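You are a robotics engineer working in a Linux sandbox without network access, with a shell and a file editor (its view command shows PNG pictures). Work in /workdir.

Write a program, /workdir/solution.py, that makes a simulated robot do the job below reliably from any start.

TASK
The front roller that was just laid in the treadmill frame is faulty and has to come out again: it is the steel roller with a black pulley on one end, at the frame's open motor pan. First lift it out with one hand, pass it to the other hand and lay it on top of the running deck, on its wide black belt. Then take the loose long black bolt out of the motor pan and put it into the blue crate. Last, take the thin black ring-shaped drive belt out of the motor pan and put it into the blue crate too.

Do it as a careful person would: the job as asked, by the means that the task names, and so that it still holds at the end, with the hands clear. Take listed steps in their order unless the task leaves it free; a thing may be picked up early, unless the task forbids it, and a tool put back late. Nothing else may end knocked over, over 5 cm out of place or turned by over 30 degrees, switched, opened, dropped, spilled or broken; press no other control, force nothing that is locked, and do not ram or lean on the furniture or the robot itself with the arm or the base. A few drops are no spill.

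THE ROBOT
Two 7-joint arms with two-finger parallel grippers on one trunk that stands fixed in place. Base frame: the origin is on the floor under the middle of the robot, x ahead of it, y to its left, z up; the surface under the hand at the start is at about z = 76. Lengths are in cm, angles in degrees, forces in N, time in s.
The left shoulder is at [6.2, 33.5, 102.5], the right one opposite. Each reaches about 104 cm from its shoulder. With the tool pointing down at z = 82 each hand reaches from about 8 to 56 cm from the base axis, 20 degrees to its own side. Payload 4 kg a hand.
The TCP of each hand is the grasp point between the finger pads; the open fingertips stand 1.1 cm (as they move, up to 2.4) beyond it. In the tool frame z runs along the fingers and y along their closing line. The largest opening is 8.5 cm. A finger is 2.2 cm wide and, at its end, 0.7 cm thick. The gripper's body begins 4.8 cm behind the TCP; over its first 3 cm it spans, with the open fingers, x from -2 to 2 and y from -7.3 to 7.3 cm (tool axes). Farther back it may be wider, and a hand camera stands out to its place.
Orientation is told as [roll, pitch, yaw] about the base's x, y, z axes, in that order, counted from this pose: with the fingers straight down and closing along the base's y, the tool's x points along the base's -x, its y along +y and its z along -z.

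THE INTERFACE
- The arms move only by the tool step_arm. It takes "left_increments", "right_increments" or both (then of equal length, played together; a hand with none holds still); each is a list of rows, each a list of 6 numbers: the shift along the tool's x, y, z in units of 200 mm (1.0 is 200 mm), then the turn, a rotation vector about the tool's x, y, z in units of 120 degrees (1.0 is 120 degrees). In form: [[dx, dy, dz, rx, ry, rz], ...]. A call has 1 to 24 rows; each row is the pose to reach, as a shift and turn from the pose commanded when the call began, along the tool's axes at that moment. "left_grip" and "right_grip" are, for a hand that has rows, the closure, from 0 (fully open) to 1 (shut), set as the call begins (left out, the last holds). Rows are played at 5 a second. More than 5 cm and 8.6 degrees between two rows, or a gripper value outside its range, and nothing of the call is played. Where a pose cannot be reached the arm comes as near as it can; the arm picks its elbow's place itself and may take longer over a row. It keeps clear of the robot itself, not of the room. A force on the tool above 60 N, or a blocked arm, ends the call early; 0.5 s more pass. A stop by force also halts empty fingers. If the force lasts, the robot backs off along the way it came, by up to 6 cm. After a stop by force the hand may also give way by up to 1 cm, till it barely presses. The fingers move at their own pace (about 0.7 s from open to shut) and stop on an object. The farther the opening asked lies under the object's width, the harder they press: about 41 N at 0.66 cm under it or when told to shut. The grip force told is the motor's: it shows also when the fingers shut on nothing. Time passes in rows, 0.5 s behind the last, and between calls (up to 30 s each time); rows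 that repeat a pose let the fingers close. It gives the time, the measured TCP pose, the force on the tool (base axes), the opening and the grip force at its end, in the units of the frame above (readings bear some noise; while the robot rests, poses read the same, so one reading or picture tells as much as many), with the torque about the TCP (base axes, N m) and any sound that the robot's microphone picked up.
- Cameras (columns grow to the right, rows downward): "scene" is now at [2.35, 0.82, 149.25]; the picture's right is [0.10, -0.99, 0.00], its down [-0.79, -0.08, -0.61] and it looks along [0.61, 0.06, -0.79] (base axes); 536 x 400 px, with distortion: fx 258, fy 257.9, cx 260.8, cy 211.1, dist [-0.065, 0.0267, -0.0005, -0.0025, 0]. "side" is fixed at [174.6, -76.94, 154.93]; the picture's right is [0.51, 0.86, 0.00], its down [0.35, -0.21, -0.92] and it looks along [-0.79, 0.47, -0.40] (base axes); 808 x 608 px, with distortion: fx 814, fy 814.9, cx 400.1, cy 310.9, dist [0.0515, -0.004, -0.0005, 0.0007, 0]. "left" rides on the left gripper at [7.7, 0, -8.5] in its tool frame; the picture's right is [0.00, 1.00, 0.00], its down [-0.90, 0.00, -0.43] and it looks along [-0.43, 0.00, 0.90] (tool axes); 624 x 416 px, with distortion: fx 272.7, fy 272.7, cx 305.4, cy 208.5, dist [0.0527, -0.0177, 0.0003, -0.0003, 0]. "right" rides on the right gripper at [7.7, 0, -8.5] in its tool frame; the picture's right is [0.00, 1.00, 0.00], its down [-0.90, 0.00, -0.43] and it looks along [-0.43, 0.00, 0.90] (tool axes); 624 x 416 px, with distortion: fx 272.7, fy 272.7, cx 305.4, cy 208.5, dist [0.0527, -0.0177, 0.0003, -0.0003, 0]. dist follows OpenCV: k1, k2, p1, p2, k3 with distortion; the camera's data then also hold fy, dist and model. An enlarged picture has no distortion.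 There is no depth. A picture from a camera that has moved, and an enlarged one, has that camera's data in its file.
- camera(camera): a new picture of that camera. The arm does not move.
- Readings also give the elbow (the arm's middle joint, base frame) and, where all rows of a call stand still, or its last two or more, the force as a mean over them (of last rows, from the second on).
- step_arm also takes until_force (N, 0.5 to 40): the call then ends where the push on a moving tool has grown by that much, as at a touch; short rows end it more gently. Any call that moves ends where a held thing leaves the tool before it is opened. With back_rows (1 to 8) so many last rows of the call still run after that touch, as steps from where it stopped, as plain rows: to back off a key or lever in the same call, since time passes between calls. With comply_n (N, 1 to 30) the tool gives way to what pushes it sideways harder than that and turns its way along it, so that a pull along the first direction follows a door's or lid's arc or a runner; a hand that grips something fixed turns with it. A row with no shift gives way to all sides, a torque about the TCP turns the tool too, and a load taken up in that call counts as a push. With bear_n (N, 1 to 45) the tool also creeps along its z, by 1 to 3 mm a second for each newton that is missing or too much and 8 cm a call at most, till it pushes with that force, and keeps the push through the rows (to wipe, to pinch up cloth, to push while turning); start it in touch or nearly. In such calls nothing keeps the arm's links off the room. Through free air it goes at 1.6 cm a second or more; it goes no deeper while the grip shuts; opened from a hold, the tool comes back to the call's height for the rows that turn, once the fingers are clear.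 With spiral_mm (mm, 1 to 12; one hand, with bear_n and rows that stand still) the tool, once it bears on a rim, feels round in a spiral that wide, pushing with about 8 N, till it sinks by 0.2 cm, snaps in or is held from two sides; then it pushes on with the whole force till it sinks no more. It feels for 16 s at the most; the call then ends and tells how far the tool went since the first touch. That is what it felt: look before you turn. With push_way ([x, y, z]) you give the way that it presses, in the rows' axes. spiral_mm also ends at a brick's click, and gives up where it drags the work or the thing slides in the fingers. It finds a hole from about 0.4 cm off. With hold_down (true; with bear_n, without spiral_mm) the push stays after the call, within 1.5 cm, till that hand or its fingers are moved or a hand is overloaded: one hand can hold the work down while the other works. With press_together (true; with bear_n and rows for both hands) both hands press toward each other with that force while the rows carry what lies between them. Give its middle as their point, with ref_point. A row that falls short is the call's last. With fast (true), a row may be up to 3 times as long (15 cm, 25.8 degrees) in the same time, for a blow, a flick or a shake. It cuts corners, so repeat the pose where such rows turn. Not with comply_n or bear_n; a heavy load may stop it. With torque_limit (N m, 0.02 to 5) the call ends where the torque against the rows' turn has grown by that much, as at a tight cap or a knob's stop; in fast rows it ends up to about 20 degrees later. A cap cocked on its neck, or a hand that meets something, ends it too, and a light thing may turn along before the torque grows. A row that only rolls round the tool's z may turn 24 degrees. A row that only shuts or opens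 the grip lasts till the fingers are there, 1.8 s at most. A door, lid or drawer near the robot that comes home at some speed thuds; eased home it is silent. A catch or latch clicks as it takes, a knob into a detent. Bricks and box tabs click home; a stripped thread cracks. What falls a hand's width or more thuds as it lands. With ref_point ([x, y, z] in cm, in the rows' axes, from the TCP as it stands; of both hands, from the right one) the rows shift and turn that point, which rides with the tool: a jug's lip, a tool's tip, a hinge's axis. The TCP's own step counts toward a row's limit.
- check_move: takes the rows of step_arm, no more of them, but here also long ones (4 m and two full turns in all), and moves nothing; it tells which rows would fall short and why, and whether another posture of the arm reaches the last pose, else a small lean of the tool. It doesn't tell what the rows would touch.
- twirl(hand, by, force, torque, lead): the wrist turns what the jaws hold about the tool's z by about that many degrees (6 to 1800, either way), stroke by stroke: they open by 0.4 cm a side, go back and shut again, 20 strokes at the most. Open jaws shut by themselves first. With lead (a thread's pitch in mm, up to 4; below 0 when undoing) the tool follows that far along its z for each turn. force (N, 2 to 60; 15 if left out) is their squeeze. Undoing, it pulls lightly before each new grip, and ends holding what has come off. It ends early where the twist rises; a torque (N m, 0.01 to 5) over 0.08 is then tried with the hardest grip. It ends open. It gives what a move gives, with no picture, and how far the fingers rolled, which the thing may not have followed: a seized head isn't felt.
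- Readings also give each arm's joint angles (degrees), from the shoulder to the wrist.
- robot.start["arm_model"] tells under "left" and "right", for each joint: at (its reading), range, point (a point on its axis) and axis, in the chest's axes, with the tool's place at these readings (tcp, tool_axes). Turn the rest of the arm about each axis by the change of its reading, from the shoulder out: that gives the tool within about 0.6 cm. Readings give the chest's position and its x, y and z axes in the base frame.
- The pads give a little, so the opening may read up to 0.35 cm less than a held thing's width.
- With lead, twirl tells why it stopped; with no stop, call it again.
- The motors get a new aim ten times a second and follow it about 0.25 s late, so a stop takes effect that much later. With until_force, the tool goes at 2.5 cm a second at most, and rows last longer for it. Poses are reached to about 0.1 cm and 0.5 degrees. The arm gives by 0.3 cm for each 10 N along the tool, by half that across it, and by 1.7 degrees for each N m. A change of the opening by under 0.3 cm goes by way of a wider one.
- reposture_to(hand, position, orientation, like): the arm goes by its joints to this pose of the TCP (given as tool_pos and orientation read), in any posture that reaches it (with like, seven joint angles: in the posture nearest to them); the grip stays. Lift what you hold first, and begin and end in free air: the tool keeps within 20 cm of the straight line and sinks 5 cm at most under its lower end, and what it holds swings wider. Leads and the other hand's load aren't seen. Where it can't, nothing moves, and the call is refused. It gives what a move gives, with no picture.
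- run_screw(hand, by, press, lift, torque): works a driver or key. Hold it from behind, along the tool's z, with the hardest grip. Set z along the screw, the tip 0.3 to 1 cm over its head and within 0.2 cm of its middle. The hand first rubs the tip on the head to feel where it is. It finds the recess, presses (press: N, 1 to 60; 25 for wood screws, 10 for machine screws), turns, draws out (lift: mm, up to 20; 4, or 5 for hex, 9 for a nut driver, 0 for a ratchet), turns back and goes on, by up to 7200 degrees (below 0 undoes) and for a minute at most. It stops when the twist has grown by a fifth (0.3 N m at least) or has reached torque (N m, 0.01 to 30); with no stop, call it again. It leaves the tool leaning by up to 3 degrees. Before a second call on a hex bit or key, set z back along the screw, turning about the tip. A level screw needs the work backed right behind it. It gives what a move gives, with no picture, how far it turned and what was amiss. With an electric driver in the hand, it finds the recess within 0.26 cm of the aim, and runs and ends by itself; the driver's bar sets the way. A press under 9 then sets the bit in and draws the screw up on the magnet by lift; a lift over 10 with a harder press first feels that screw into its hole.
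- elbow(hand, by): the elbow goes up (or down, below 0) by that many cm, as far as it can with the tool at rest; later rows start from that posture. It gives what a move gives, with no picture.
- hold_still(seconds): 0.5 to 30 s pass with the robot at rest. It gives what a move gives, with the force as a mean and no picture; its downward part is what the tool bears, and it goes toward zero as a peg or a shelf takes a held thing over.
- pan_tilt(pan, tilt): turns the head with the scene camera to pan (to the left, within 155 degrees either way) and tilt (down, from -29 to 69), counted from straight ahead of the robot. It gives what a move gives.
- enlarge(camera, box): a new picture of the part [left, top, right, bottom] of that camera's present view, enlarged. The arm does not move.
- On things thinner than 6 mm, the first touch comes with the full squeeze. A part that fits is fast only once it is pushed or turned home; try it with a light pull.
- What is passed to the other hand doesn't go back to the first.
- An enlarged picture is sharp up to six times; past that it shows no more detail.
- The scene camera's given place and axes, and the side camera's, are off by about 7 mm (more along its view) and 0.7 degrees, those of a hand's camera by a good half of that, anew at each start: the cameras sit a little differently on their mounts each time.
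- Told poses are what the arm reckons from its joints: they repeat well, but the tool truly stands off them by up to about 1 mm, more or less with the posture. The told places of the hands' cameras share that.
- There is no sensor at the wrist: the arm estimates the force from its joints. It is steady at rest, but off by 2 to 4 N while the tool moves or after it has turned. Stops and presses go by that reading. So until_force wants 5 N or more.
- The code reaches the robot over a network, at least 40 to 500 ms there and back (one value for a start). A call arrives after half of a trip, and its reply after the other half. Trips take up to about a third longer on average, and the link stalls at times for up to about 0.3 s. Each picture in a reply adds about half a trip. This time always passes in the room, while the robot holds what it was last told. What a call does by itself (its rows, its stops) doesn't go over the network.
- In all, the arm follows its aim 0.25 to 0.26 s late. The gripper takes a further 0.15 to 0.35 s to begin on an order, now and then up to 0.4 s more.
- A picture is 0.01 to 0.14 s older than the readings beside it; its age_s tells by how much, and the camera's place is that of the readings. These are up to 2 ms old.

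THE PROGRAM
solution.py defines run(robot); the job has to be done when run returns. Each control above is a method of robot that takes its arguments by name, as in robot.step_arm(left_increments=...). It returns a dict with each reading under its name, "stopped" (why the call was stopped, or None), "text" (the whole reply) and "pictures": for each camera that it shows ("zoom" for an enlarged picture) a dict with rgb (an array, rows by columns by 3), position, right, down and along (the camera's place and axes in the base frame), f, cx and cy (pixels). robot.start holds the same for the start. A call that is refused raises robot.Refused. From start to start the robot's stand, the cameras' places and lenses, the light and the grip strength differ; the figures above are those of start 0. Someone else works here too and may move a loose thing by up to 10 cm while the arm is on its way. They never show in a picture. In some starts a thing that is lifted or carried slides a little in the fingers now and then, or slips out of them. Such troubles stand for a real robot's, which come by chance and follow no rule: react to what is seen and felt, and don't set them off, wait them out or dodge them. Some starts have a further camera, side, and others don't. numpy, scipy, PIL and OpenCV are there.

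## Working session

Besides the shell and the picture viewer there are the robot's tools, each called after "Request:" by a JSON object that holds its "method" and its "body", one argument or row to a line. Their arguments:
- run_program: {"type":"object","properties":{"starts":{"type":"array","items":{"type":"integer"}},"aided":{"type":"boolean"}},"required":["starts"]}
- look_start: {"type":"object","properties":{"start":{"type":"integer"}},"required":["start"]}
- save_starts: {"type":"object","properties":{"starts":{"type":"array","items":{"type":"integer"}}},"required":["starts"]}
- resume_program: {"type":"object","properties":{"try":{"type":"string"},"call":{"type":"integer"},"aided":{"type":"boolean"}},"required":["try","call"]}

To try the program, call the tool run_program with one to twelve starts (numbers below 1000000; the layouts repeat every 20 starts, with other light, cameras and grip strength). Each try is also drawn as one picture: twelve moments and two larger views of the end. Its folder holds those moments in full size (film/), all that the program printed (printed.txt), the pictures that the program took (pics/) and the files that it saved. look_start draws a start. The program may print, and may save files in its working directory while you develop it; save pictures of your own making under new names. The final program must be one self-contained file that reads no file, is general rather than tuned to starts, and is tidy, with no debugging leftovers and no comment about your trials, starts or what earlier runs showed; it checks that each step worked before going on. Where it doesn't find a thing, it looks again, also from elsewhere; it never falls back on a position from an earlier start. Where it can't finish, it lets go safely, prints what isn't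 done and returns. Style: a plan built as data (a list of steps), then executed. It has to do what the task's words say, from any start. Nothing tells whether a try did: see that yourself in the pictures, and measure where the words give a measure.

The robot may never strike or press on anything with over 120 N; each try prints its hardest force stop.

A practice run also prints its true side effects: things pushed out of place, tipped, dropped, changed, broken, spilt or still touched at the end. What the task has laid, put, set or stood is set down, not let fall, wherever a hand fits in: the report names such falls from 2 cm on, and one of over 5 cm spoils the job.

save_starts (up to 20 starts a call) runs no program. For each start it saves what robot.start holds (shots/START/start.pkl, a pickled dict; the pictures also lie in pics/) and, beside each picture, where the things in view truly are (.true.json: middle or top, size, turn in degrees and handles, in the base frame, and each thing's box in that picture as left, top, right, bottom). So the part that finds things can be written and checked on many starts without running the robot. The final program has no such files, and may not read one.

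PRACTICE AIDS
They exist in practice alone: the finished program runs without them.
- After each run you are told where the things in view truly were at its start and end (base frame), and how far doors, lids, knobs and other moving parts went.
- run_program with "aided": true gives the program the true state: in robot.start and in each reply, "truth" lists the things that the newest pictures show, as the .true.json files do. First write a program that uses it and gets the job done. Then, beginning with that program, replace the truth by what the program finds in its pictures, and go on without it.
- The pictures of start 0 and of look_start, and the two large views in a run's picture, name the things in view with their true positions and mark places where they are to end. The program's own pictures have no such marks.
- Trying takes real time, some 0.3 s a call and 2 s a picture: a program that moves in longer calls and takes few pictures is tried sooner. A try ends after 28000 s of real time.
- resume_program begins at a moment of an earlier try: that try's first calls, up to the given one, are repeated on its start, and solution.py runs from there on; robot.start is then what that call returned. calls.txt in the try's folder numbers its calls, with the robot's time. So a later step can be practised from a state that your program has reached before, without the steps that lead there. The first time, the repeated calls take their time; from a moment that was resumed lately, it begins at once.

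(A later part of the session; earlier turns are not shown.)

```bash
cd /workdir; cat dev/main.py | sed -n 1,520p
```

```text
"""Take the front roller, the loose bolt and the drive belt out of a treadmill's motor pan.

The right hand lifts the roller out and passes it to the left hand, which lays it on the running
belt. The right hand then sets the bolt and the drive belt down in the blue crate. Things are found
by fitting their outlines to pictures from the hand cameras. Units are cm, degrees and N.
"""

from contextlib import suppress
from typing import Callable, NamedTuple

import cv2
import numpy as np
from scipy import ndimage
from scipy.spatial.transform import Rotation

# ---------------------------------------------------------------------------------- geometry

X, Y, UP = np.eye(3)
FINGERS_DOWN = np.diag([-1.0, 1.0, -1.0])


class Pose(NamedTuple):
    """A place, and three axes as the columns of a matrix."""

    at: np.ndarray
    axes: np.ndarray

    def point(self, local):
        return self.at + np.asarray(local, float) @ self.axes.T

    def local(self, points):
        return (points - self.at) @ self.axes

    def shifted(self, shift):
        return Pose(self.at + shift, self.axes)

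    def then(self, other):
        return Pose(self.point(other.at), self.axes @ other.axes)

    def inverse(self):
        return Pose(-self.at @ self.axes, self.axes.T)

    @property
    def heading(self):
        return np.degrees(np.arctan2(self.axes[1, 0], self.axes[0, 0]))


def turn(axis, degrees=1.0):
    return Rotation.from_rotvec(np.asarray(axis, float) * degrees, degrees=True).as_matrix()


def grid(xs, ys, zs=(0,)):
    """All points with these coordinates, in an array of len(xs) by len(ys) * len(zs) by 3."""
    return np.stack(np.meshgrid(xs, ys, zs, indexing="ij"), -1).reshape(len(xs), -1, 3).astype(float)


def across(path, tangents, offsets):
    """For each point of a level path, points at these distances to its left."""
    left = np.cross(UP, tangents)
    left /= np.linalg.norm(left, axis=-1, keepdims=True)
    return path[:, None] + left[..., None, :] * np.array(offsets)[:, None]


def across_line(start, end, count, offsets):
    start, end = np.r_[start, 0.0], np.r_[end, 0.0]
    return across(np.linspace(start, end, count), end - start, offsets)


def across_arc(centre, radii, degrees, offsets):
    cos, sin = np.cos(np.radians(degrees)), np.sin(np.radians(degrees))
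    path = np.r_[centre, 0.0] + np.outer(radii[0] * cos, X) + np.outer(radii[1] * sin, Y)
    return across(path, np.outer(-sin, X) + np.outer(cos, Y), offsets)


# ---------------------------------------------------------------------------------- pictures

CAMERA = Pose(np.array([7.7, 0.0, -8.5]),
              np.array([[0, 1, 0], [-0.9026, 0, -0.4305], [-0.4305, 0, 0.9026]]).T)
OPEN = 8.5


class View:
    """A hand camera's picture as log brightness and blueness, with the fingers blanked out."""

    def __init__(self, picture, mount_error=(0, 0, 0), gap=None):
        axes = np.array([picture[name] for name in ("right", "down", "along")], float).T
        self.camera = Pose(np.array(picture["position"], float) + axes @ mount_error, axes)
        self.focal = np.array([picture["f"], picture.get("fy", picture["f"])])
        self.middle = np.array([picture["cx"], picture["cy"]])
        self.distortion = picture.get("dist", np.zeros(5))
        rgb = cv2.GaussianBlur(picture["rgb"].astype(np.float32), (0, 0), 0.4 + picture["f"] / 800) + 6
        self.light = np.log(rgb.mean(2))
        self.blue = 2 * np.log(rgb[..., 2]) - np.log(rgb[..., 0])
        if gap is not None:
            self.blank_fingers(gap, mount_error)

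    def blank_fingers(self, gap, mount_error):
        tip = 1.3 if gap > OPEN - 0.5 else 2.5
        finger = grid([-1.3, 1.4], [gap / 2 - 0.1, gap / 2 + 1.6], [-4, tip])
        links = grid([-2, 2], [gap / 2 + 0.3, 8], [-7, -3.3])
        palm = grid([-2, 2.4], [0, 5], [-7, -4.7])
        for box in (finger, links, palm):
            for side in (-1, 1):
                self.blank(CAMERA.local(box.reshape(-1, 3) * [1, side, 1]) - mount_error)

    def blank(self, rays):
        """Leave out what lies behind the hull of points given in the camera's axes."""
        hidden = np.zeros(self.light.shape, np.uint8)
        cv2.fillConvexPoly(hidden, cv2.convexHull(self.pixels(rays).astype(np.int32)), 1)
        self.light[hidden > 0] = self.blue[hidden > 0] = np.nan

    def pixels(self, rays):
        """Where points given in the camera's axes show in the picture."""
        k1, k2, p1, p2, k3 = self.distortion
        xy = rays[..., :2] / np.maximum(rays[..., 2:], 0.5)
        r2 = np.minimum((xy ** 2).sum(-1, keepdims=True), 2.5)
        xy = xy * (1 + r2 * (k1 + r2 * (k2 + r2 * k3)) + 2 * xy @ [[p2], [p1]]) + r2 * [p2, p1]
        return (xy * self.focal + self.middle).astype(np.float32)

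    def sample(self, points, channel="light"):
        """The picture's values at points of the room; NaN where they are out of sight."""
        pixels = self.pixels(self.camera.local(points)).reshape(len(points), -1, 2)
        values = cv2.remap(getattr(self, channel), pixels, None, cv2.INTER_LINEAR, borderValue=np.nan)
        return values.reshape(points.shape[:-1])


def maximise(score, spread, rounds=16, count=400):
    """Cross-entropy search around zero; gives the best parameters and their score."""
    random = np.random.default_rng(0)
    mean, cover = np.zeros(len(spread)), np.diag(np.square(spread))
    best = mean
    for _ in range(rounds):
        tries = np.vstack([best, random.multivariate_normal(mean, cover, count)])
        scores = score(tries)
        elite = tries[np.argsort(-scores)[:count // 12]]
        best, mean, cover = elite[0], elite.mean(0), 0.3 * cover + 0.7 * np.cov(elite.T)
    return best, scores.max()


def camera_mount_error(picture):
    """How far a hand camera is off its told place, from the pale edges of its open fingers."""
    view = View(picture)
    inner, outer, heel = 4.37, 4.88, -2.65
    lengthwise, crosswise = np.linspace(heel + 0.2, 0.2, 8), np.linspace(inner + 0.1, outer - 0.1, 4)
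    error = np.zeros(3)
    for margin, spread in ((0.22, 0.6), (0.05, 0.12)):
        faces = []
        for inset in (margin, -margin):
            edges = np.hstack([grid([1.1], [inner + inset, outer - inset], lengthwise),
                               grid([1.1], crosswise, [heel + 1.5 * inset])])
            faces.append(CAMERA.local(np.hstack([edges, edges * [1, -1, 1]])) - error)

        def score(tries):
            pale, dark = (view.sample(view.camera.point(face - tries[:, None])) for face in faces)
            return brighter(pale.T, dark.T, 1.0)

        error = error + maximise(score, [spread] * 3, count=1000)[0]
    return error


# ---------------------------------------------------------------------------------- shapes

class Shape(NamedTuple):
    """Probe points in a thing's own axes, and how to score what a picture shows at them."""

    probes: tuple
    judge: Callable
    cell: float
    channel: str = "light"


def brighter(light, dark, scale=0.3):
    """From -1 to 1: how consistently, along the first axis, one lot of samples beats the other."""
    return np.nan_to_num(np.tanh((light - dark) / scale), copy=False).mean(0)


def differing(one, other, scale=0.3):
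    return brighter(np.abs(one - other), 0, scale)


def judge_rim(cuts):
    outside, outer_edge, inner_edge, inside = cuts.swapaxes(0, 1)
    even_top = 1 - 0.5 * differing(outer_edge, inner_edge, 0.6)
    return even_top * (0.65 * brighter(inner_edge, inside, 0.5) + 0.35 * brighter(outer_edge, outside, 0.5))


def judge_tube(cuts):
    beside_a, flank_a, shine_a, shine_b, flank_b, beside_b = cuts.swapaxes(0, 1)
    shine = brighter(np.minimum(shine_a - flank_a, shine_b - flank_b), 0, 0.8)
    outline = brighter(beside_a, flank_a) + brighter(beside_b, flank_b)
    return 0.8 * shine + 0.1 * outline


def judge_roller(tube, ends, pulley, stubs):
    return (0.5 * judge_tube(tube) + 0.25 * brighter(ends[:, 0], ends[:, 1], 1.2)
            + 0.1 * dark_line(pulley) + 0.15 * brighter(stubs[:, 0], stubs[:, 1], 0.8))


def dark_line(cuts):
    beside_a, edge_a, edge_b, beside_b = cuts.swapaxes(0, 1)
    beside = (2 * np.minimum(beside_a, beside_b) + beside_a + beside_b) / 4
    return brighter(beside, np.maximum(edge_a, edge_b), 0.5)


def judge_bolt(shank, past_tip, past_head, tip, head):
    """A dark line that, unlike the pan's ribs, has a head and goes on past neither end."""
    core = shank[:, 1:3].mean((0, 1))
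    stops = np.minimum(brighter(past_tip.min(1), core, 0.5), brighter(past_head.min(1), core, 0.5))
    tip_edge = brighter(tip[:, 1], np.maximum(tip[:, 0], core), 0.5)
    head_edges = np.minimum(differing(head[:, 0], head[:, 1]), differing(head[:, 2], head[:, 3]))
    return 0.5 * dark_line(shank) + 0.25 * stops + 0.1 * tip_edge + 0.15 * head_edges


def judge_ring(cuts, next_cuts):
    """Whatever lies behind it, the picture changes across the ring more than along it."""
    radial = np.abs(np.diff(cuts, axis=1)).mean(1)
    tangential = np.abs(cuts - next_cuts).mean(1)
    return np.nan_to_num((radial - tangential) / (radial + tangential + 0.06)).mean(0)


# The frame's origin is on top of its rim, in the middle of the pan; y runs toward the deck.
FRAME_HALF_WIDTH, FRAME_FRONT, FRAME_CORNER, FRAME_RIM = 22.2, -14.0, 11.0, 2.1
PAN_DEPTH, DECK_MIDDLE, BELT_HALF_WIDTH = 3.2, (8.0, 58.0, 2.7), 17.0
# The crate's origin is in the middle of its opening; x runs along its length.
CRATE_HALF, CRATE_RIMS, CRATE_DEPTH = np.array([20.0, 15.0]), np.array([2.3, 1.2]), 9.3
# The roller's x runs toward its pulley, the bolt's toward its head.
TUBE_RADIUS, PULLEY_RADIUS = 2.15, 3.5
RING_RADII = (5.1, 4.85)


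def rim_cuts(width, margin):
    return [-margin, margin, width - margin, width + margin]


def line_cuts(half_width, margin):
    return np.array(rim_cuts(2 * half_width, margin)) - half_width


def frame_shape(margin):
    cuts = rim_cuts(FRAME_RIM, margin)
    bend = FRAME_HALF_WIDTH - FRAME_CORNER, FRAME_FRONT + FRAME_CORNER
    half = np.vstack([across_line((1, FRAME_FRONT), (bend[0], FRAME_FRONT), 5, cuts),
                      across_arc(bend, [FRAME_CORNER] * 2, np.linspace(-80, -10, 8), cuts),
                      across_line((FRAME_HALF_WIDTH, bend[1]), (FRAME_HALF_WIDTH, 5), 4, cuts)])
    return Shape((np.vstack([half, half * [-1, 1, 1]]),), judge_rim, margin, "blue")


def crate_shape(margin):
    x, y = CRATE_HALF
    half = np.vstack([across_line((x, 2 - y), (x, y - 2), 9, rim_cuts(CRATE_RIMS[0], margin)),
                      across_line((x - 3, y), (3 - x, y), 11, rim_cuts(CRATE_RIMS[1], margin))])
    return Shape((np.vstack([half, -half]),), judge_rim, margin, "blue")


def tube_cuts(places, margin):
    """The steel mirrors the bright room along its top and the dark bench along its flanks."""
    half = np.array([[0, TUBE_RADIUS + margin, 0], [0, 1.7 + margin, 0.4], [0, 1.5 - margin, 1.1]])
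    return np.outer(places, X)[:, None] + np.vstack([half, half[::-1] * [1, -1, 1]])


def roller_shape(margin):
    tube = tube_cuts(np.linspace(-17, 14, 16), margin)
    ends = np.vstack([grid([end - step, end + step], [-0.8, 0.8], [1.9]).swapaxes(0, 1)
                      for end, step in ((16.1, 0.3 + margin), (-18.6, -0.3 - margin))])
    pulley = grid([16.7, 17.2, 17.7], line_cuts(PULLEY_RADIUS, 0.3 + margin))
    stubs = np.vstack([grid([-19.9, 20], [0, side], [0.5]) for side in (-1.2, 1.2)])
    return Shape((tube, ends, pulley, stubs), judge_roller, margin)


def pulley_end_shape(margin, origin):
    """The end of the roller that a hand on its middle leaves in sight, from another origin."""
    probes = tuple(group[group[:, 0, 0] > 4] - origin for group in roller_shape(margin).probes)
    return Shape(probes, judge_roller, margin)


def bolt_shape(margin):
    shank = grid(np.linspace(-2.6, 2, 10), line_cuts(0.3, margin))
    past_ends = [grid(end * np.array([3.5, 3.9, 4.3]), np.linspace(-0.5, 0.5, 5)) for end in (-1, 1)]
    tip = grid([margin - 2.9, -3.05 - margin], [-0.08, 0.08]).swapaxes(0, 1)
    head = grid([2.5, 2.7, 2.9], line_cuts(0.64, margin))
    return Shape((shank, *past_ends, tip, head), judge_bolt, margin)


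def running_belt_shape(margin):
    return Shape((grid(np.linspace(-24, 24, 13), line_cuts(BELT_HALF_WIDTH, margin)),), dark_line, margin)


def ring_shape(margin):
    angles, cuts = np.arange(0, 360, 32 * margin), np.linspace(-2.4, 2.4, 5) * margin
    probes = tuple(across_arc((0, 0), RING_RADII, angles + ahead, cuts) for ahead in (0, 14 * margin))
    return Shape(probes, judge_ring, margin)


def scan(shape, views, centre, reach, heights, headings, keep=1, allowed=None):
    """Try a shape lying level all over an area; gives its best places that are well apart."""
    fine = shape.cell / 2
    border = int(max(np.linalg.norm(probes, axis=-1).max() for probes in shape.probes) / fine) + 2
    rows, columns = (2 * int(np.ceil(half / fine)) for half in reach)
    plane = grid(*((np.arange(size + 2 * border) - size / 2 - border) * fine for size in (rows, columns)))
    plane[..., :2] += centre[:2]
    places = plane[border:border + rows:2, border:border + columns:2]
    best = np.full(places.shape[:2], -np.inf)
    choice = np.zeros(best.shape + (2,))
    for height in heights:
        maps = [view.sample(plane + height * UP, shape.channel) for view in views]
        windows = [np.lib.stride_tricks.sliding_window_view(m, (rows, columns))[:, :, ::2, ::2] for m in maps]
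        for heading in headings:
            cells = [np.rint(probes @ turn(UP, heading).T / fine).astype(int) + border for probes in shape.probes]
            score = sum(ndimage.maximum_filter(shape.judge(*(window[c[..., 0], c[..., 1]] for c in cells)), 2)
                        for window in windows)
            choice[score > best] = height, heading
            best = np.maximum(best, score)
    if allowed is not None:
        best[~allowed(places)] = -np.inf
    found = []
    while len(found) < keep and np.isfinite(best.max()):
        peak = np.unravel_index(best.argmax(), best.shape)
        found.append(Pose(places[peak] + choice[peak][0] * UP, turn(UP, choice[peak][1])))
        best[np.linalg.norm(places - places[peak], axis=-1) < 2.5] = -np.inf
    return found


def refine(shape, views, pose, shifts, turns):
    """Shift and turn a pose about its own axes till the shape fits best; gives it and its score."""

    def score(tries):
        axes = pose.axes @ turn(tries[:, 3:])
        at = pose.point(tries[:, :3])
        points = [np.einsum("nij,abj->abni", axes, probes, optimize=True) + at for probes in shape.probes]
        return np.mean([shape.judge(*(view.sample(p, shape.channel) for p in points)) for view in views], 0)

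    change, fit = maximise(score, np.r_[shifts, turns])
    return pose.then(Pose(change[:3], turn(change[3:]))), fit


def best_first(fits):
    return sorted(fits, key=lambda fit: -fit[1])


def both_ways(pose, offset):
    """A long thing's pose, and the same turned end for end about a point on its axis."""
    return pose, pose.then(Pose(2 * offset * X, turn(UP, 180)))


def fit_roller(views, guess):
    rough, _ = refine(roller_shape(0.5), views, guess, [1, 0.5, 1.5], [0, 4, 2])
    return refine(roller_shape(0.2), views, rough, [0.4, 0.3, 0.5], [0, 2, 1])


def fit_bolt(views, guess):
    rough = [refine(bolt_shape(0.2), views, pose, [0.4, 0.25, 0.5], [0, 8, 4]) for pose in both_ways(guess, -0.35)]
    return best_first(refine(bolt_shape(0.12), views, pose, [0.15, 0.1, 0.3], [0, 4, 2]) for pose, _ in rough)[0]


def fit_ring(views, guess):
    rough, _ = refine(ring_shape(0.25), views, guess, [0.4, 0.4, 0.7], [6, 6, 60])
    return refine(ring_shape(0.15), views, rough, [0.15, 0.15, 0.3], [3, 3, 40])


def fit_crate(views, guess):
    rough, _ = refine(crate_shape(0.5), views, guess, [1, 1, 0.7], [0, 0, 3])
    return refine(crate_shape(0.3), views, rough, [0.3, 0.3, 0.5], [0, 0, 1])


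def still_there(shape, view, pose, play, least_fit):
    """Whether a new picture shows a thing where it was, within some play along its x and y."""
    seen, fit = refine(shape, [view], pose, [*play, 0], [0, 0, 1])
    return fit > least_fit and np.all(np.abs(pose.local(seen.at)[:2]) < play)


def outside_frame(frame, points):
    """How far points lie outside the frame's rim as seen from above; below zero in the pan."""
    local = frame.local(points)
    past_bend = np.stack([np.abs(local[..., 0]) - FRAME_HALF_WIDTH, FRAME_FRONT - local[..., 1]], -1) + FRAME_CORNER
    return np.linalg.norm(past_bend.clip(0), axis=-1) + np.minimum(past_bend.max(-1), 0) - FRAME_CORNER


def inside_crate(crate, points):
    """How far points lie inside the crate's walls as seen from above."""
    return (CRATE_HALF - CRATE_RIMS - np.abs(crate.local(points)[..., :2])).min(-1)


# ---------------------------------------------------------------------------------- arms

class Trouble(Exception):
    """A step did not work out."""


SHOULDERS = {"left": np.array([6.2, 33.5, 102.5]), "right": np.array([6.2, -33.5, 102.5])}
WRIST, WRIST_REACH = (0, 0, -31), 70.0
EASY_POSTURE = [0, 15, 0, 75, 0, 65, 0]
FINGERTIP, PALM = 2.35, 4.8
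MOST_ROWS = 24


def facing(heading, slant=0.0):
    """Tool axes with the camera's side toward a heading, the fingers slanted that way from straight down."""
    return turn(UP, heading) @ turn(Y, -slant) @ np.diag([1.0, -1.0, -1.0])


def lean_toward(direction):
    """The rotation vector that takes straight down to a direction."""
    axis = np.cross(-UP, direction)
    length = np.linalg.norm(axis)
    return axis / max(length, 1e-9) * np.degrees(np.arctan2(length, -direction[2]))


def coordinates(tool):
    """Place, lean and heading; blending these never winds the wrist through its stop."""
    lean = lean_toward(tool.axes[:, 2])
    return np.r_[tool.at, lean[:2], Pose(tool.at, turn(-lean) @ tool.axes).heading]


def overreach(hand, tool):
    return np.maximum(np.linalg.norm(tool.point(WRIST) - SHOULDERS[hand], axis=-1) - WRIST_REACH, 0)


def vantage(hand, target, offset, heading=0.0):
    """A tool pose in reach whose camera looks at a target from about that offset, past the fingertips."""
    camera = target + offset
    for _ in range(30):
        axes = turn(lean_toward(target - camera)) @ facing(heading, 15)
        tool = Pose(camera - axes @ CAMERA.at, axes)
        if not overreach(hand, tool):
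            break
        camera = camera + (SHOULDERS[hand] - camera) * [0.02, 0.02, 0]
    return tool


class Arms:
    """The robot's controls in terms of tool poses, with its newest readings."""

    def __init__(self, robot):
        self.robot, self.readings = robot, robot.start
        self.lenses = {hand: View(robot.start["pictures"][hand]) for hand in SHOULDERS}
        self.mount_errors = {}

    def pose(self, hand):
        turned = Rotation.from_euler("xyz", self.readings[f"{hand}_orientation"], degrees=True).as_matrix()
        return Pose(np.array(self.readings[f"{hand}_tool_pos"], float), turned @ FINGERS_DOWN)

    def gap(self, hand):
        return self.readings[f"{hand}_finger_gap"]

    def wait(self, seconds):
        self.readings = self.robot.hold_still(seconds=seconds)

    def reposture(self, hand, goal):
        angles = Rotation.from_matrix(goal.axes @ FINGERS_DOWN).as_euler("xyz", degrees=True)
        self.readings = self.robot.reposture_to(hand=hand, position=goal.at.tolist(),
                                                orientation=angles.tolist(), like=EASY_POSTURE)

    def play(self, hand, goal, pace, gap=None, **options):
        """Go smoothly toward a pose at some cm a row; gives why the arm stopped early, if it did."""
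        start = coordinates(self.pose(hand))
        way = coordinates(goal) - start
        count = int(max(np.linalg.norm(way[:3]), np.linalg.norm(way[3:]) / 1.5) / pace) + 1
        share = np.linspace(0, 1, count + 1)
        path = [Pose(c[:3], turn([c[3], c[4], 0]) @ facing(c[5]))
                for c in start + np.outer(share ** 2 * (3 - 2 * share), way)]
        if gap is not None:
            options[f"{hand}_grip"] = float(np.clip(1 - gap / OPEN, 0, 1))
        for first in range(0, count, MOST_ROWS):
            steps = [path[first].inverse().then(pose) for pose in path[first + 1:first + 1 + MOST_ROWS]]
            options[f"{hand}_increments"] = [
                np.r_[step.at / 20, Rotation.from_matrix(step.axes).as_rotvec(degrees=True) / 120].tolist()
                for step in steps]
            self.readings = self.robot.step_arm(**options)
            if self.readings["stopped"]:
                break
        return self.readings["stopped"]

    def move(self, hand, goal, pace=3.0, gap=None, tolerance=1.5):
        stopped = self.play(hand, goal, pace, gap)
        if stopped or np.linalg.norm(self.pose(hand).at - goal.at) > tolerance:
            raise Trouble(f"the {hand} hand fell short of its aim: {stopped or 'not reached'}")

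    def feel(self, hand, goal, pace=0.3, force=7):
        """Go toward a pose till something resists; gives how far short of it the tool is, or 0."""
        stopped = self.play(hand, goal, pace, until_force=force)
        return np.linalg.norm(self.pose(hand).at - goal.at) if stopped else 0.0

    def set_gap(self, hand, gap):
        self.play(hand, self.pose(hand), 1.0, gap)

    def calibrate(self, hand):
        self.mount_errors[hand] = camera_mount_error(self.robot.camera(camera=hand)["pictures"][hand])

    def look(self, hand, target=None, reach=None):
        """A picture from a hand's camera, enlarged to a reach in x and y around a target if one is given."""
        if reach is None:
            picture = self.robot.camera(camera=hand)["pictures"][hand]
        else:
            lens = self.lenses[hand]
            corners = target + grid([-reach[0], reach[0]], [-reach[1], reach[1]]).reshape(-1, 3)
            pixels = lens.pixels(self.pose(hand).then(CAMERA).local(corners)).clip(0, lens.light.shape[::-1])
            box = np.r_[pixels.min(0), pixels.max(0)].astype(int).tolist()
            picture = self.robot.enlarge(camera=hand, box=box)["pictures"]["zoom"]
        return View(picture, self.mount_errors[hand], self.gap(hand))


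# ---------------------------------------------------------------------------------- the job's state

class Thing(NamedTuple):
    """Something to move; the small parts also tell how to find them and where to pinch them."""

    name: str
    held_gaps: tuple
    shape: Callable = None
    fit: Callable = None
    good_fit: float = 0.0
    headings: range = range(1)
    outline: np.ndarray = None
    pinches: tuple = ()


RING_OUTLINE = across_arc((0, 0), RING_RADII, np.arange(0, 360, 10), [0])[:, 0]
ROLLER = Thing("roller", (3.6, 4.7))
BOLT = Thing("bolt", (0.15, 1.5), bolt_shape, fit_bolt, 0.62, range(0, 360, 8), np.outer([-3, 3], X),
             tuple(Pose(x * X, np.eye(3)) for x in np.linspace(-1.5, 0.9, 7)))
```

```bash
cd /workdir; cat dev/main.py | sed -n 520,1000p
```

```text
             tuple(Pose(x * X, np.eye(3)) for x in np.linspace(-1.5, 0.9, 7)))
RING = Thing("drive belt", (0.15, 1.5), ring_shape, fit_ring, 0.38, range(0, 180, 60), RING_OUTLINE,
             tuple(Pose(point, turn(UP, 90 + 10 * k)) for k, point in enumerate(RING_OUTLINE)))


class Job:
    """What the robot knows so far."""

    def __init__(self, robot):
        self.arms = Arms(robot)
        self.frame = self.belt = self.crate = None
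        self.grasps = {}
        self.last_seen = {}
        self.stowed = {}
        self.tried_pinches = []
        self.setbacks = 0

    def holds(self, hand):
        if hand not in self.grasps:
            return False
        narrowest, widest = self.grasps[hand][0].held_gaps
        return narrowest < self.arms.gap(hand) < widest

    def check_hold(self, hand):
        if not self.holds(hand):
            raise Trouble(f"the {hand} fingers hold nothing, their gap is {self.arms.gap(hand)} cm")

    def note_grasp(self, hand, thing, pose):
        """Remember the tool's pose in the axes of the thing that it holds."""
        self.grasps[hand] = thing, pose.inverse().then(self.arms.pose(hand))

    def held_pose(self, hand):
        return self.arms.pose(hand).then(self.grasps[hand][1].inverse())

    def tool_for(self, hand, pose):
        """The tool pose that gives the held thing this pose."""
        return pose.then(self.grasps[hand][1])

    def grip(self, hand, thing, pose):
        self.arms.set_gap(hand, 0)
        self.note_grasp(hand, thing, pose)
        self.check_hold(hand)

    def let_go(self, hand):
        if hand in self.grasps:
            self.last_seen[self.grasps[hand][0].name] = self.held_pose(hand)
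            del self.grasps[hand]
        self.arms.set_gap(hand, self.arms.gap(hand) + 2)

    def at_height(self, pose, height):
        """A pose moved straight up or down to a height over the frame's rim."""
        return pose.shifted((self.frame.at[2] + height - pose.at[2]) * UP)

    def rise(self, hand, height):
        tool = self.arms.pose(hand)
        if self.frame is not None and tool.at[2] < self.frame.at[2] + height:
            self.arms.move(hand, self.at_height(tool, height), pace=1.5, tolerance=4)

    def views(self, hand, target, height, offsets, reach=None, heading=0.0):
        """Pictures of a target from a height over the frame, at these level offsets from it."""
        views = []
        for offset in offsets:
            tool = vantage(hand, target, np.r_[offset[:2], self.frame.at[2] + height - target[2]], heading)
            self.arms.move(hand, tool, gap=None if hand in self.grasps else OPEN, tolerance=6)
            views.append(self.arms.look(hand, target, reach))
        return views

    def around(self, radius, count=3):
        """Level offsets all round; they turn after each setback, so that a new look is from elsewhere."""
        return [radius * turn(UP, 90 + 47 * self.setbacks + 360 * k / count) @ X for k in range(count)]


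# ---------------------------------------------------------------------------------- looking round

BENCH_VIEW = np.array([-4.0, 0.0, 46.0])


def ahead_of(hand):
    """A point at working height in the middle of a hand's reach."""
    return SHOULDERS[hand] * [1, 0.85, 1] + [55, 0, -12]


def get_ready(job, hand):
    job.arms.reposture(hand, vantage(hand, ahead_of(hand), BENCH_VIEW))
    job.arms.set_gap(hand, OPEN)
    job.arms.calibrate(hand)


def stand_clear(job, hand):
    job.rise(hand, 15)
    job.arms.move(hand, vantage(hand, ahead_of(hand), BENCH_VIEW), gap=OPEN, tolerance=6)


def find_frame(job):
    for shift in ((0, 0, 0), (0, 22, 0), (0, -22, 0), (-15, 0, 0), (15, 0, 0)):
        target, views = ahead_of("right") + shift, []
        for offset in job.around(8, 2):
            job.arms.move("right", vantage("right", target, BENCH_VIEW + offset), tolerance=6)
            views.append(job.arms.look("right"))
        guess = scan(frame_shape(0.8), views, target, (22, 28), target[2] + np.arange(-6, 9, 3), range(-24, 25, 6))[0]
        rough, _ = refine(frame_shape(0.6), views, guess, [1, 1, 2], [0, 0, 3])
        frame, fit = refine(frame_shape(0.3), views, rough, [0.5, 0.5, 1], [0, 0, 1])
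        if fit > 0.3:
            job.frame = frame
            return
    raise Trouble("the treadmill's motor pan is not to be seen")


def find_running_belt(job):
    middle = job.frame.point(DECK_MIDDLE)
    views = job.views("left", middle, 46, [offset - 6 * X for offset in job.around(5, 1)])
    headings = job.frame.heading + np.arange(70, 111, 3)
    guess = scan(running_belt_shape(2.2), views, middle, (22, 1), [middle[2]], headings)[0]
    job.belt, fit = refine(running_belt_shape(2.2), views, guess, [0, 1, 0], [0, 0, 2])
    if fit < 0.35:
        raise Trouble("the running belt is not to be seen")


def blank_frame(job, view):
    points = job.frame.point(grid(np.arange(-24, 25), np.arange(-16, 25)).reshape(-1, 3))
    view.blank(view.camera.local(points[outside_frame(job.frame, points) < 1.2]))
    return view


def find_crate(job):
    job.rise("right", 8)
    places = [job.frame.point([x, FRAME_FRONT - out, -4]) for x, out in ((-3, 12), (-3, 28), (-18, 12), (14, 12))]
    for place in places:
        views = [blank_frame(job, view) for view in job.views("right", place, 40, job.around(7, 2))]
        heights = job.frame.at[2] + np.array([-5.2, -3.6])
        guesses = scan(crate_shape(0.6), views, place, (20, 20), heights, range(-90, 90, 5), keep=3)
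        crate, fit = best_first(fit_crate(views, guess) for guess in guesses)[0]
        if fit > 0.22:
            job.crate = crate
            return
    raise Trouble("the blue crate is not to be seen")


# ---------------------------------------------------------------------------------- the roller

# Each hand slants along the tube toward the roller's centre of mass, so that the roller's weight
# braces it against the palm and even a weak grip cannot let it swing. Both fit on it at once.
ROLLER_GRASPS = {"right": Pose(-1.6 * X, facing(0, 46)), "left": Pose(4.2 * X, facing(180, 46))}
CARRY_HEIGHT = 7.0
RESTING_PITCH = -2.3


def find_roller(job, hand):
    """Look where the roller was last, then over pan and deck, with the picture's long side along it."""
    places = [job.belt.then(Pose(along * X, np.eye(3))) for along in (-28, -5)]
    if hand == "right":
        places = [job.frame, places[0]]
    if ROLLER.name in job.last_seen:
        places.insert(0, job.at_height(job.last_seen[ROLLER.name], 3))
    for place in places:
        crosswise = (place.heading + 150) % 180 - 60
        views = job.views(hand, place.at, 36, job.around(10), heading=crosswise)
        heights = job.frame.at[2] + np.array([0, 2.5, 5])
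        guesses = scan(roller_shape(0.6), views, place.at, (15, 15), heights, range(0, 360, 4), keep=2)
        fits = [fit_roller(views, pose) for guess in guesses for pose in both_ways(guess, -1.3)]
        # The pulley props its end up, which helps to tell the two ends apart.
        roller, fit = max(fits, key=lambda fit: fit[1] + 0.5 * fit[0].axes[2, 0])
        if fit > 0.36:
            job.last_seen[ROLLER.name] = roller
            return roller
    raise Trouble("the roller is not to be seen")


def lies_on_belt(job, roller):
    ends = job.belt.local(roller.point(np.outer([-19, 18], X)))
    return bool(np.all(np.abs(ends - [0, 0, 3]) < [48, BELT_HALF_WIDTH - 1.5, 3]))


def spot_over_belt(job, hands, alongs):
    """A pose for the roller along the running belt, as near to its middle as these hands reach."""
    spots = [job.belt.then(Pose(at, np.eye(3))) for at in grid(alongs, np.arange(-10, 11), [CARRY_HEIGHT]).reshape(-1, 3)]

    def cost(spot):
        along, aside, _ = job.belt.local(spot.at)
        stretch = sum(overreach(hand, spot.then(ROLLER_GRASPS[hand]).shifted(4 * UP)) for hand in hands)
        return 0.02 * along ** 2 + 0.3 * aside ** 2 + 20 * stretch

    return min(spots, key=cost)


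def lift_roller(job, hand):
    if job.holds(hand):
        return
    arms = job.arms
    roller = find_roller(job, hand)
    if hand == "left" and lies_on_belt(job, roller):
        return
    grasp = roller.then(ROLLER_GRASPS[hand])
    arms.move(hand, grasp.shifted(6.5 * UP), gap=5.8)
    if not still_there(roller_shape(0.3), arms.look(hand), roller, (2, 0.6), 0.2):
        raise Trouble("the roller is no longer where it was seen")
    if arms.feel(hand, grasp.shifted(1.5 * UP), pace=0.5):
        raise Trouble("the fingers met something on their way round the roller")
    arms.set_gap(hand, 4.8)
    if arms.feel(hand, grasp.shifted(-1.5 * UP), pace=0.25) > 2.7:
        raise Trouble("the hand does not come down on the roller")
    job.grip(hand, ROLLER, roller.shifted(arms.pose(hand).at - grasp.at))
    lifted = job.at_height(job.held_pose(hand), DECK_MIDDLE[2] + CARRY_HEIGHT)
    stuck = arms.feel(hand, job.tool_for(hand, lifted), pace=0.6, force=35)
    job.check_hold(hand)
    if stuck:
        raise Trouble("the roller does not come free")


def see_roller_in_hand(job):
    """The left camera checks how the roller sits in the right hand: it may have slid, or tipped about the palm."""
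    expected = job.held_pose("right")
    views = job.views("left", expected.point(8 * X), 41, [expected.axes @ [9, aside, 0] for aside in (15, -3)])
    palm = (job.grasps["right"][1].at[0] - PALM) * X
    pivot = expected.shifted(expected.axes @ palm)
    rough, _ = refine(pulley_end_shape(0.5, palm), views, pivot, [1.5, 0.2, 0], [0, 4, 0])
    seen, fit = refine(pulley_end_shape(0.2, palm), views, rough, [0.4, 0.1, 0], [0, 1.5, 0.5])
    if fit < 0.3:
        raise Trouble("the roller is not to be seen in the right hand")
    change = pivot.inverse().then(seen)
    tipped = turn(Y, -np.degrees(np.arcsin(change.axes[2, 0])))
    job.note_grasp("right", ROLLER, pivot.then(Pose(change.at * X - tipped @ palm, tipped)))


def offer_roller(job):
    """The right hand brings the roller low over the running belt, and the left hand grips it too."""
    arms = job.arms
    spot = spot_over_belt(job, ROLLER_GRASPS, np.arange(-34, -10))
    arms.move("right", job.tool_for("right", spot), pace=2)
    see_roller_in_hand(job)
    arms.move("right", job.tool_for("right", spot), pace=1)
    job.check_hold("right")
    roller = job.held_pose("right")
    slid = max(job.grasps["right"][1].at[0] - ROLLER_GRASPS["right"].at[0], 0)
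    grasp = roller.then(ROLLER_GRASPS["left"].shifted(slid * X))
    arms.move("left", grasp.shifted(roller.axes @ [9, 0, 10]), tolerance=4)
    arms.move("left", grasp.shifted(roller.axes @ [1.5, 0, 5]), pace=1.5, gap=7)
    if arms.feel("left", grasp, pace=0.4) > 1:
        raise Trouble("the left hand met something on its way round the roller")
    job.grip("left", ROLLER, roller)


def release_roller(job):
    """The right hand lets go and backs away from the left."""
    job.let_go("right")
    tool = job.arms.pose("right")
    job.arms.move("right", tool.shifted(4 * UP - 8 * tool.axes[:, 2]), pace=1.5, tolerance=4)
    stand_clear(job, "right")


def set_roller_down(job, hand, pose):
    """Lower the roller till the surface under it bears its weight, and let go."""
    touched = job.arms.feel(hand, job.tool_for(hand, pose), force=13)
    job.check_hold(hand)
    if not touched:
        raise Trouble("nothing took the roller's weight")
    job.let_go(hand)
    job.rise(hand, 15)


def lay_roller(job):
    if "left" in job.grasps:
        job.check_hold("left")
        spot = spot_over_belt(job, ["left"], np.arange(-22, 1)).then(Pose(np.zeros(3), turn(Y, RESTING_PITCH)))
        job.arms.move("left", job.tool_for("left", spot), pace=1.5)
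        set_roller_down(job, "left", spot.shifted(-CARRY_HEIGHT * UP))


def check_roller(job):
    roller = find_roller(job, "left")
    stand_clear(job, "left")
    if not lies_on_belt(job, roller):
        raise Trouble("the roller does not lie on the running belt")


# ---------------------------------------------------------------------------------- bolt and drive belt

PINCH_GAP = 2.6
HAND_OUTLINE = np.vstack([grid([-3, 3], [-7.3, 7.3]), grid([-5.5, 11], [-3, 3])]).reshape(-1, 3)


def sightings(part, views, place, reach, keep):
    """Where a part may lie on or a little over the floor around a place, the likeliest first."""
    heights = place[2] + np.array([0.5, 1.7])
    guesses = scan(part.shape(0.25), views, place, reach, heights, part.headings, keep)
    return best_first(part.fit(views, guess) for guess in guesses)


def lies_in_crate(job, pose):
    return pose.at[2] < job.crate.at[2] - 3 and inside_crate(job.crate, pose.at) > 0


def find_part(job, part):
    """Search the pan, then the crate, and look closely at what may be the part; gives it and the close views."""
    areas = [(job.frame.point([0, -1, -PAN_DEPTH]), (19, 11)), (job.crate.point([0, 0, -CRATE_DEPTH]), (19, 15))]
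    close_reach = [np.abs(part.outline).max() + 3] * 2
    for place, reach in areas:
        views = job.views("right", place, 28, job.around(8), reach, heading=80)
        for guess, rough_fit in sightings(part, views, place, reach, keep=3 + job.setbacks):
            if rough_fit > 0.6 * part.good_fit:
                close = job.views("right", guess.at, 21, job.around(7), close_reach, heading=60)
                pose, fit = part.fit(close, guess)
                if fit > part.good_fit:
                    return pose, close
    raise Trouble(f"the {part.name} is not to be seen")


def choose_pinch(job, part, pose, views):
    """The upright tool pose on a part where the fingers have the most room beside it."""
    footprint = grid(np.linspace(-1.4, 1.4, 20), np.linspace(0.8, PINCH_GAP / 2 + 1.1, 12))

    def cost(tool):
        patches = [tool.point(footprint * [1, side, 1]) for side in (-1, 1)]
        edges = [np.hypot(*np.gradient(view.sample(patch))) for view in views for patch in patches]
        clutter = np.nan_to_num(np.minimum(edges, 0.3), nan=0.08).mean()
        at_wall = max(outside_frame(job.frame, np.array(patches)).max() + 5.5, 0)
        tried = sum(np.linalg.norm(tool.at - place) < 0.25 * np.abs(part.outline).max() for place in job.tried_pinches)
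        return (25 * clutter + at_wall + tried + overreach("right", tool.shifted(8 * UP)) + (tool.heading / 130) ** 4
                + 0.2 * np.linalg.norm(tool.at - pose.at) - 0.4 * tool.at[2])

    pinches = [pose.then(pinch) for pinch in part.pinches]
    return min((Pose(pinch.at, facing(pinch.heading + flip)) for pinch in pinches for flip in (0, 180)), key=cost)


def take_part(job, part):
    if job.holds("right"):
        return
    arms = job.arms
    pose, views = find_part(job, part)
    job.last_seen[part.name] = pose
    if lies_in_crate(job, pose):
        return
    pinch = choose_pinch(job, part, pose, views)
    arms.move("right", job.at_height(pinch, 7), gap=PINCH_GAP)
    if not still_there(part.shape(0.2), arms.look("right", pose.at, (6, 6)), pose, (0.9, 0.7), 0.25):
        raise Trouble(f"the {part.name} is no longer where it was seen")
    job.tried_pinches.append(pinch.at)
    if arms.feel("right", pinch.shifted((FINGERTIP - 1.2) * UP)):
        arms.move("right", arms.pose("right").shifted(0.3 * UP))
    job.grip("right", part, pose)
    if arms.feel("right", arms.pose("right").shifted(1.5 * UP), force=15):
        job.let_go("right")
        raise Trouble(f"the {part.name} does not come up with the fingers")
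    job.rise("right", 6)
    job.check_hold("right")


def spot_in_crate(job, part):
    """The upright tool pose on the crate's floor that keeps hand and part best clear of walls and frame."""
    held = job.grasps["right"][1].inverse()
    outline = np.vstack([HAND_OUTLINE, held.point(part.outline)])
    places = job.crate.point(grid(np.arange(-15, 16), np.arange(-12, 12.1, 0.5), [FINGERTIP - CRATE_DEPTH]))
    places = places.reshape(-1, 3)
    options = []
    for heading in range(-120, 121, 10):
        tools = Pose(places, facing(heading))
        points = places[:, None] + outline @ tools.axes.T
        room = np.minimum(inside_crate(job.crate, points), outside_frame(job.frame, points) - 1.5).min(1)
        merit = room - overreach("right", job.at_height(Pose(places[0], tools.axes), 6).shifted(places - places[0]))
        for other in job.stowed.values():
            merit -= 0.2 * np.maximum(11 - np.linalg.norm(tools.point(held.at) - other.at, axis=1), 0)
        merit -= 0.01 * np.linalg.norm(places - job.crate.at, axis=1) + 0.002 * abs(heading)
        options.append((Pose(places[merit.argmax()], tools.axes), merit.max()))
    return best_first(options)[0][0]


def stow_part(job, part):
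    if "right" not in job.grasps:
        return
    arms = job.arms
    spot = spot_in_crate(job, part)
    arms.move("right", job.at_height(spot, 6), pace=2.5)
    job.check_hold("right")
    if not still_there(crate_shape(0.4), blank_frame(job, arms.look("right")), job.crate, (3, 1.5), 0.1):
        raise Trouble("the crate is no longer where it was seen")
    if arms.feel("right", spot.shifted(2 * UP), pace=1):
        raise Trouble(f"the way down into the crate with the {part.name} was cut short")
    arms.feel("right", spot.shifted(-2.5 * UP))
    arms.move("right", arms.pose("right").shifted(0.3 * UP))
    job.let_go("right")
    job.rise("right", 8)


def check_part(job, part):
    place = np.r_[job.last_seen[part.name].at[:2], job.crate.at[2] - CRATE_DEPTH]
    views = job.views("right", place, 21, job.around(4, 2), (11, 11))
    pose, fit = sightings(part, views, place, (7, 7), keep=2)[0]
    if fit < 0.8 * part.good_fit or not lies_in_crate(job, pose):
        raise Trouble(f"the {part.name} is not to be seen where it was set down")
    job.stowed[part.name] = pose


# ---------------------------------------------------------------------------------- the plan

class Step(NamedTuple):
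    """One step of the plan; if it fails, work goes on from that many steps back."""

    aim: str
    action: Callable
    arguments: tuple = ()
    back: int = 0


def make_plan():
    plan = [
        Step("get the left arm ready", get_ready, ("left",)),
        Step("get the right arm ready", get_ready, ("right",)),
        Step("find the motor pan", find_frame),
        Step("find the running belt", find_running_belt),
        Step("lift the roller out with the right hand", lift_roller, ("right",)),
        Step("pass the roller to the left hand", offer_roller, back=1),
        Step("take the right hand off the roller", release_roller),
        Step("have the roller in the left hand", lift_roller, ("left",)),
        Step("lay the roller on the running belt", lay_roller, back=1),
        Step("see the roller on the running belt", check_roller, back=2),
    ]
    for part in (BOLT, RING):
        plan += [
            Step(f"find the crate for the {part.name}", find_crate),
            Step(f"take the {part.name} out of the motor pan", take_part, (part,)),
            Step(f"set the {part.name} down in the crate", stow_part, (part,), back=2),
            Step(f"see the {part.name} in the crate", check_part, (part,), back=3),
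        ]
    return plan + [Step("take the hands clear", stand_clear, ("right",))]


def recover(job):
    """After a setback, free and raise each hand that holds nothing."""
    job.setbacks += 1
    job.arms.wait(1)
    for hand in SHOULDERS:
        if not job.holds(hand):
            job.let_go(hand)
            job.rise(hand, 15)


def give_up(job):
    """Set down whatever is still held, right where it is, and raise the hands."""
    for hand in SHOULDERS:
        if job.holds(hand) and len(job.grasps) == 1:
            job.arms.feel(hand, job.at_height(job.arms.pose(hand), -16), pace=0.5, force=12)
        job.let_go(hand)
        job.rise(hand, 20)


MOST_FAILURES = 6


def run(robot):
    job, plan = Job(robot), make_plan()
    failures = [0] * len(plan)
    index = 0
    while index < len(plan) and max(failures) < MOST_FAILURES:
        step = plan[index]
        try:
            step.action(job, *step.arguments)
            index += 1
        except (Trouble, robot.Refused) as trouble:
            print(f"Could not {step.aim}: {trouble}")
            failures[index] += 1
            index -= step.back
            with suppress(Trouble, robot.Refused):
                recover(job)
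    if index == len(plan):
        print("Done: the roller lies on the running belt; the bolt and the drive belt are in the crate.")
        return
    with suppress(Trouble, robot.Refused):
        give_up(job)
    print("Not done: " + "; ".join(step.aim for step in plan[index:]) + ".")
```

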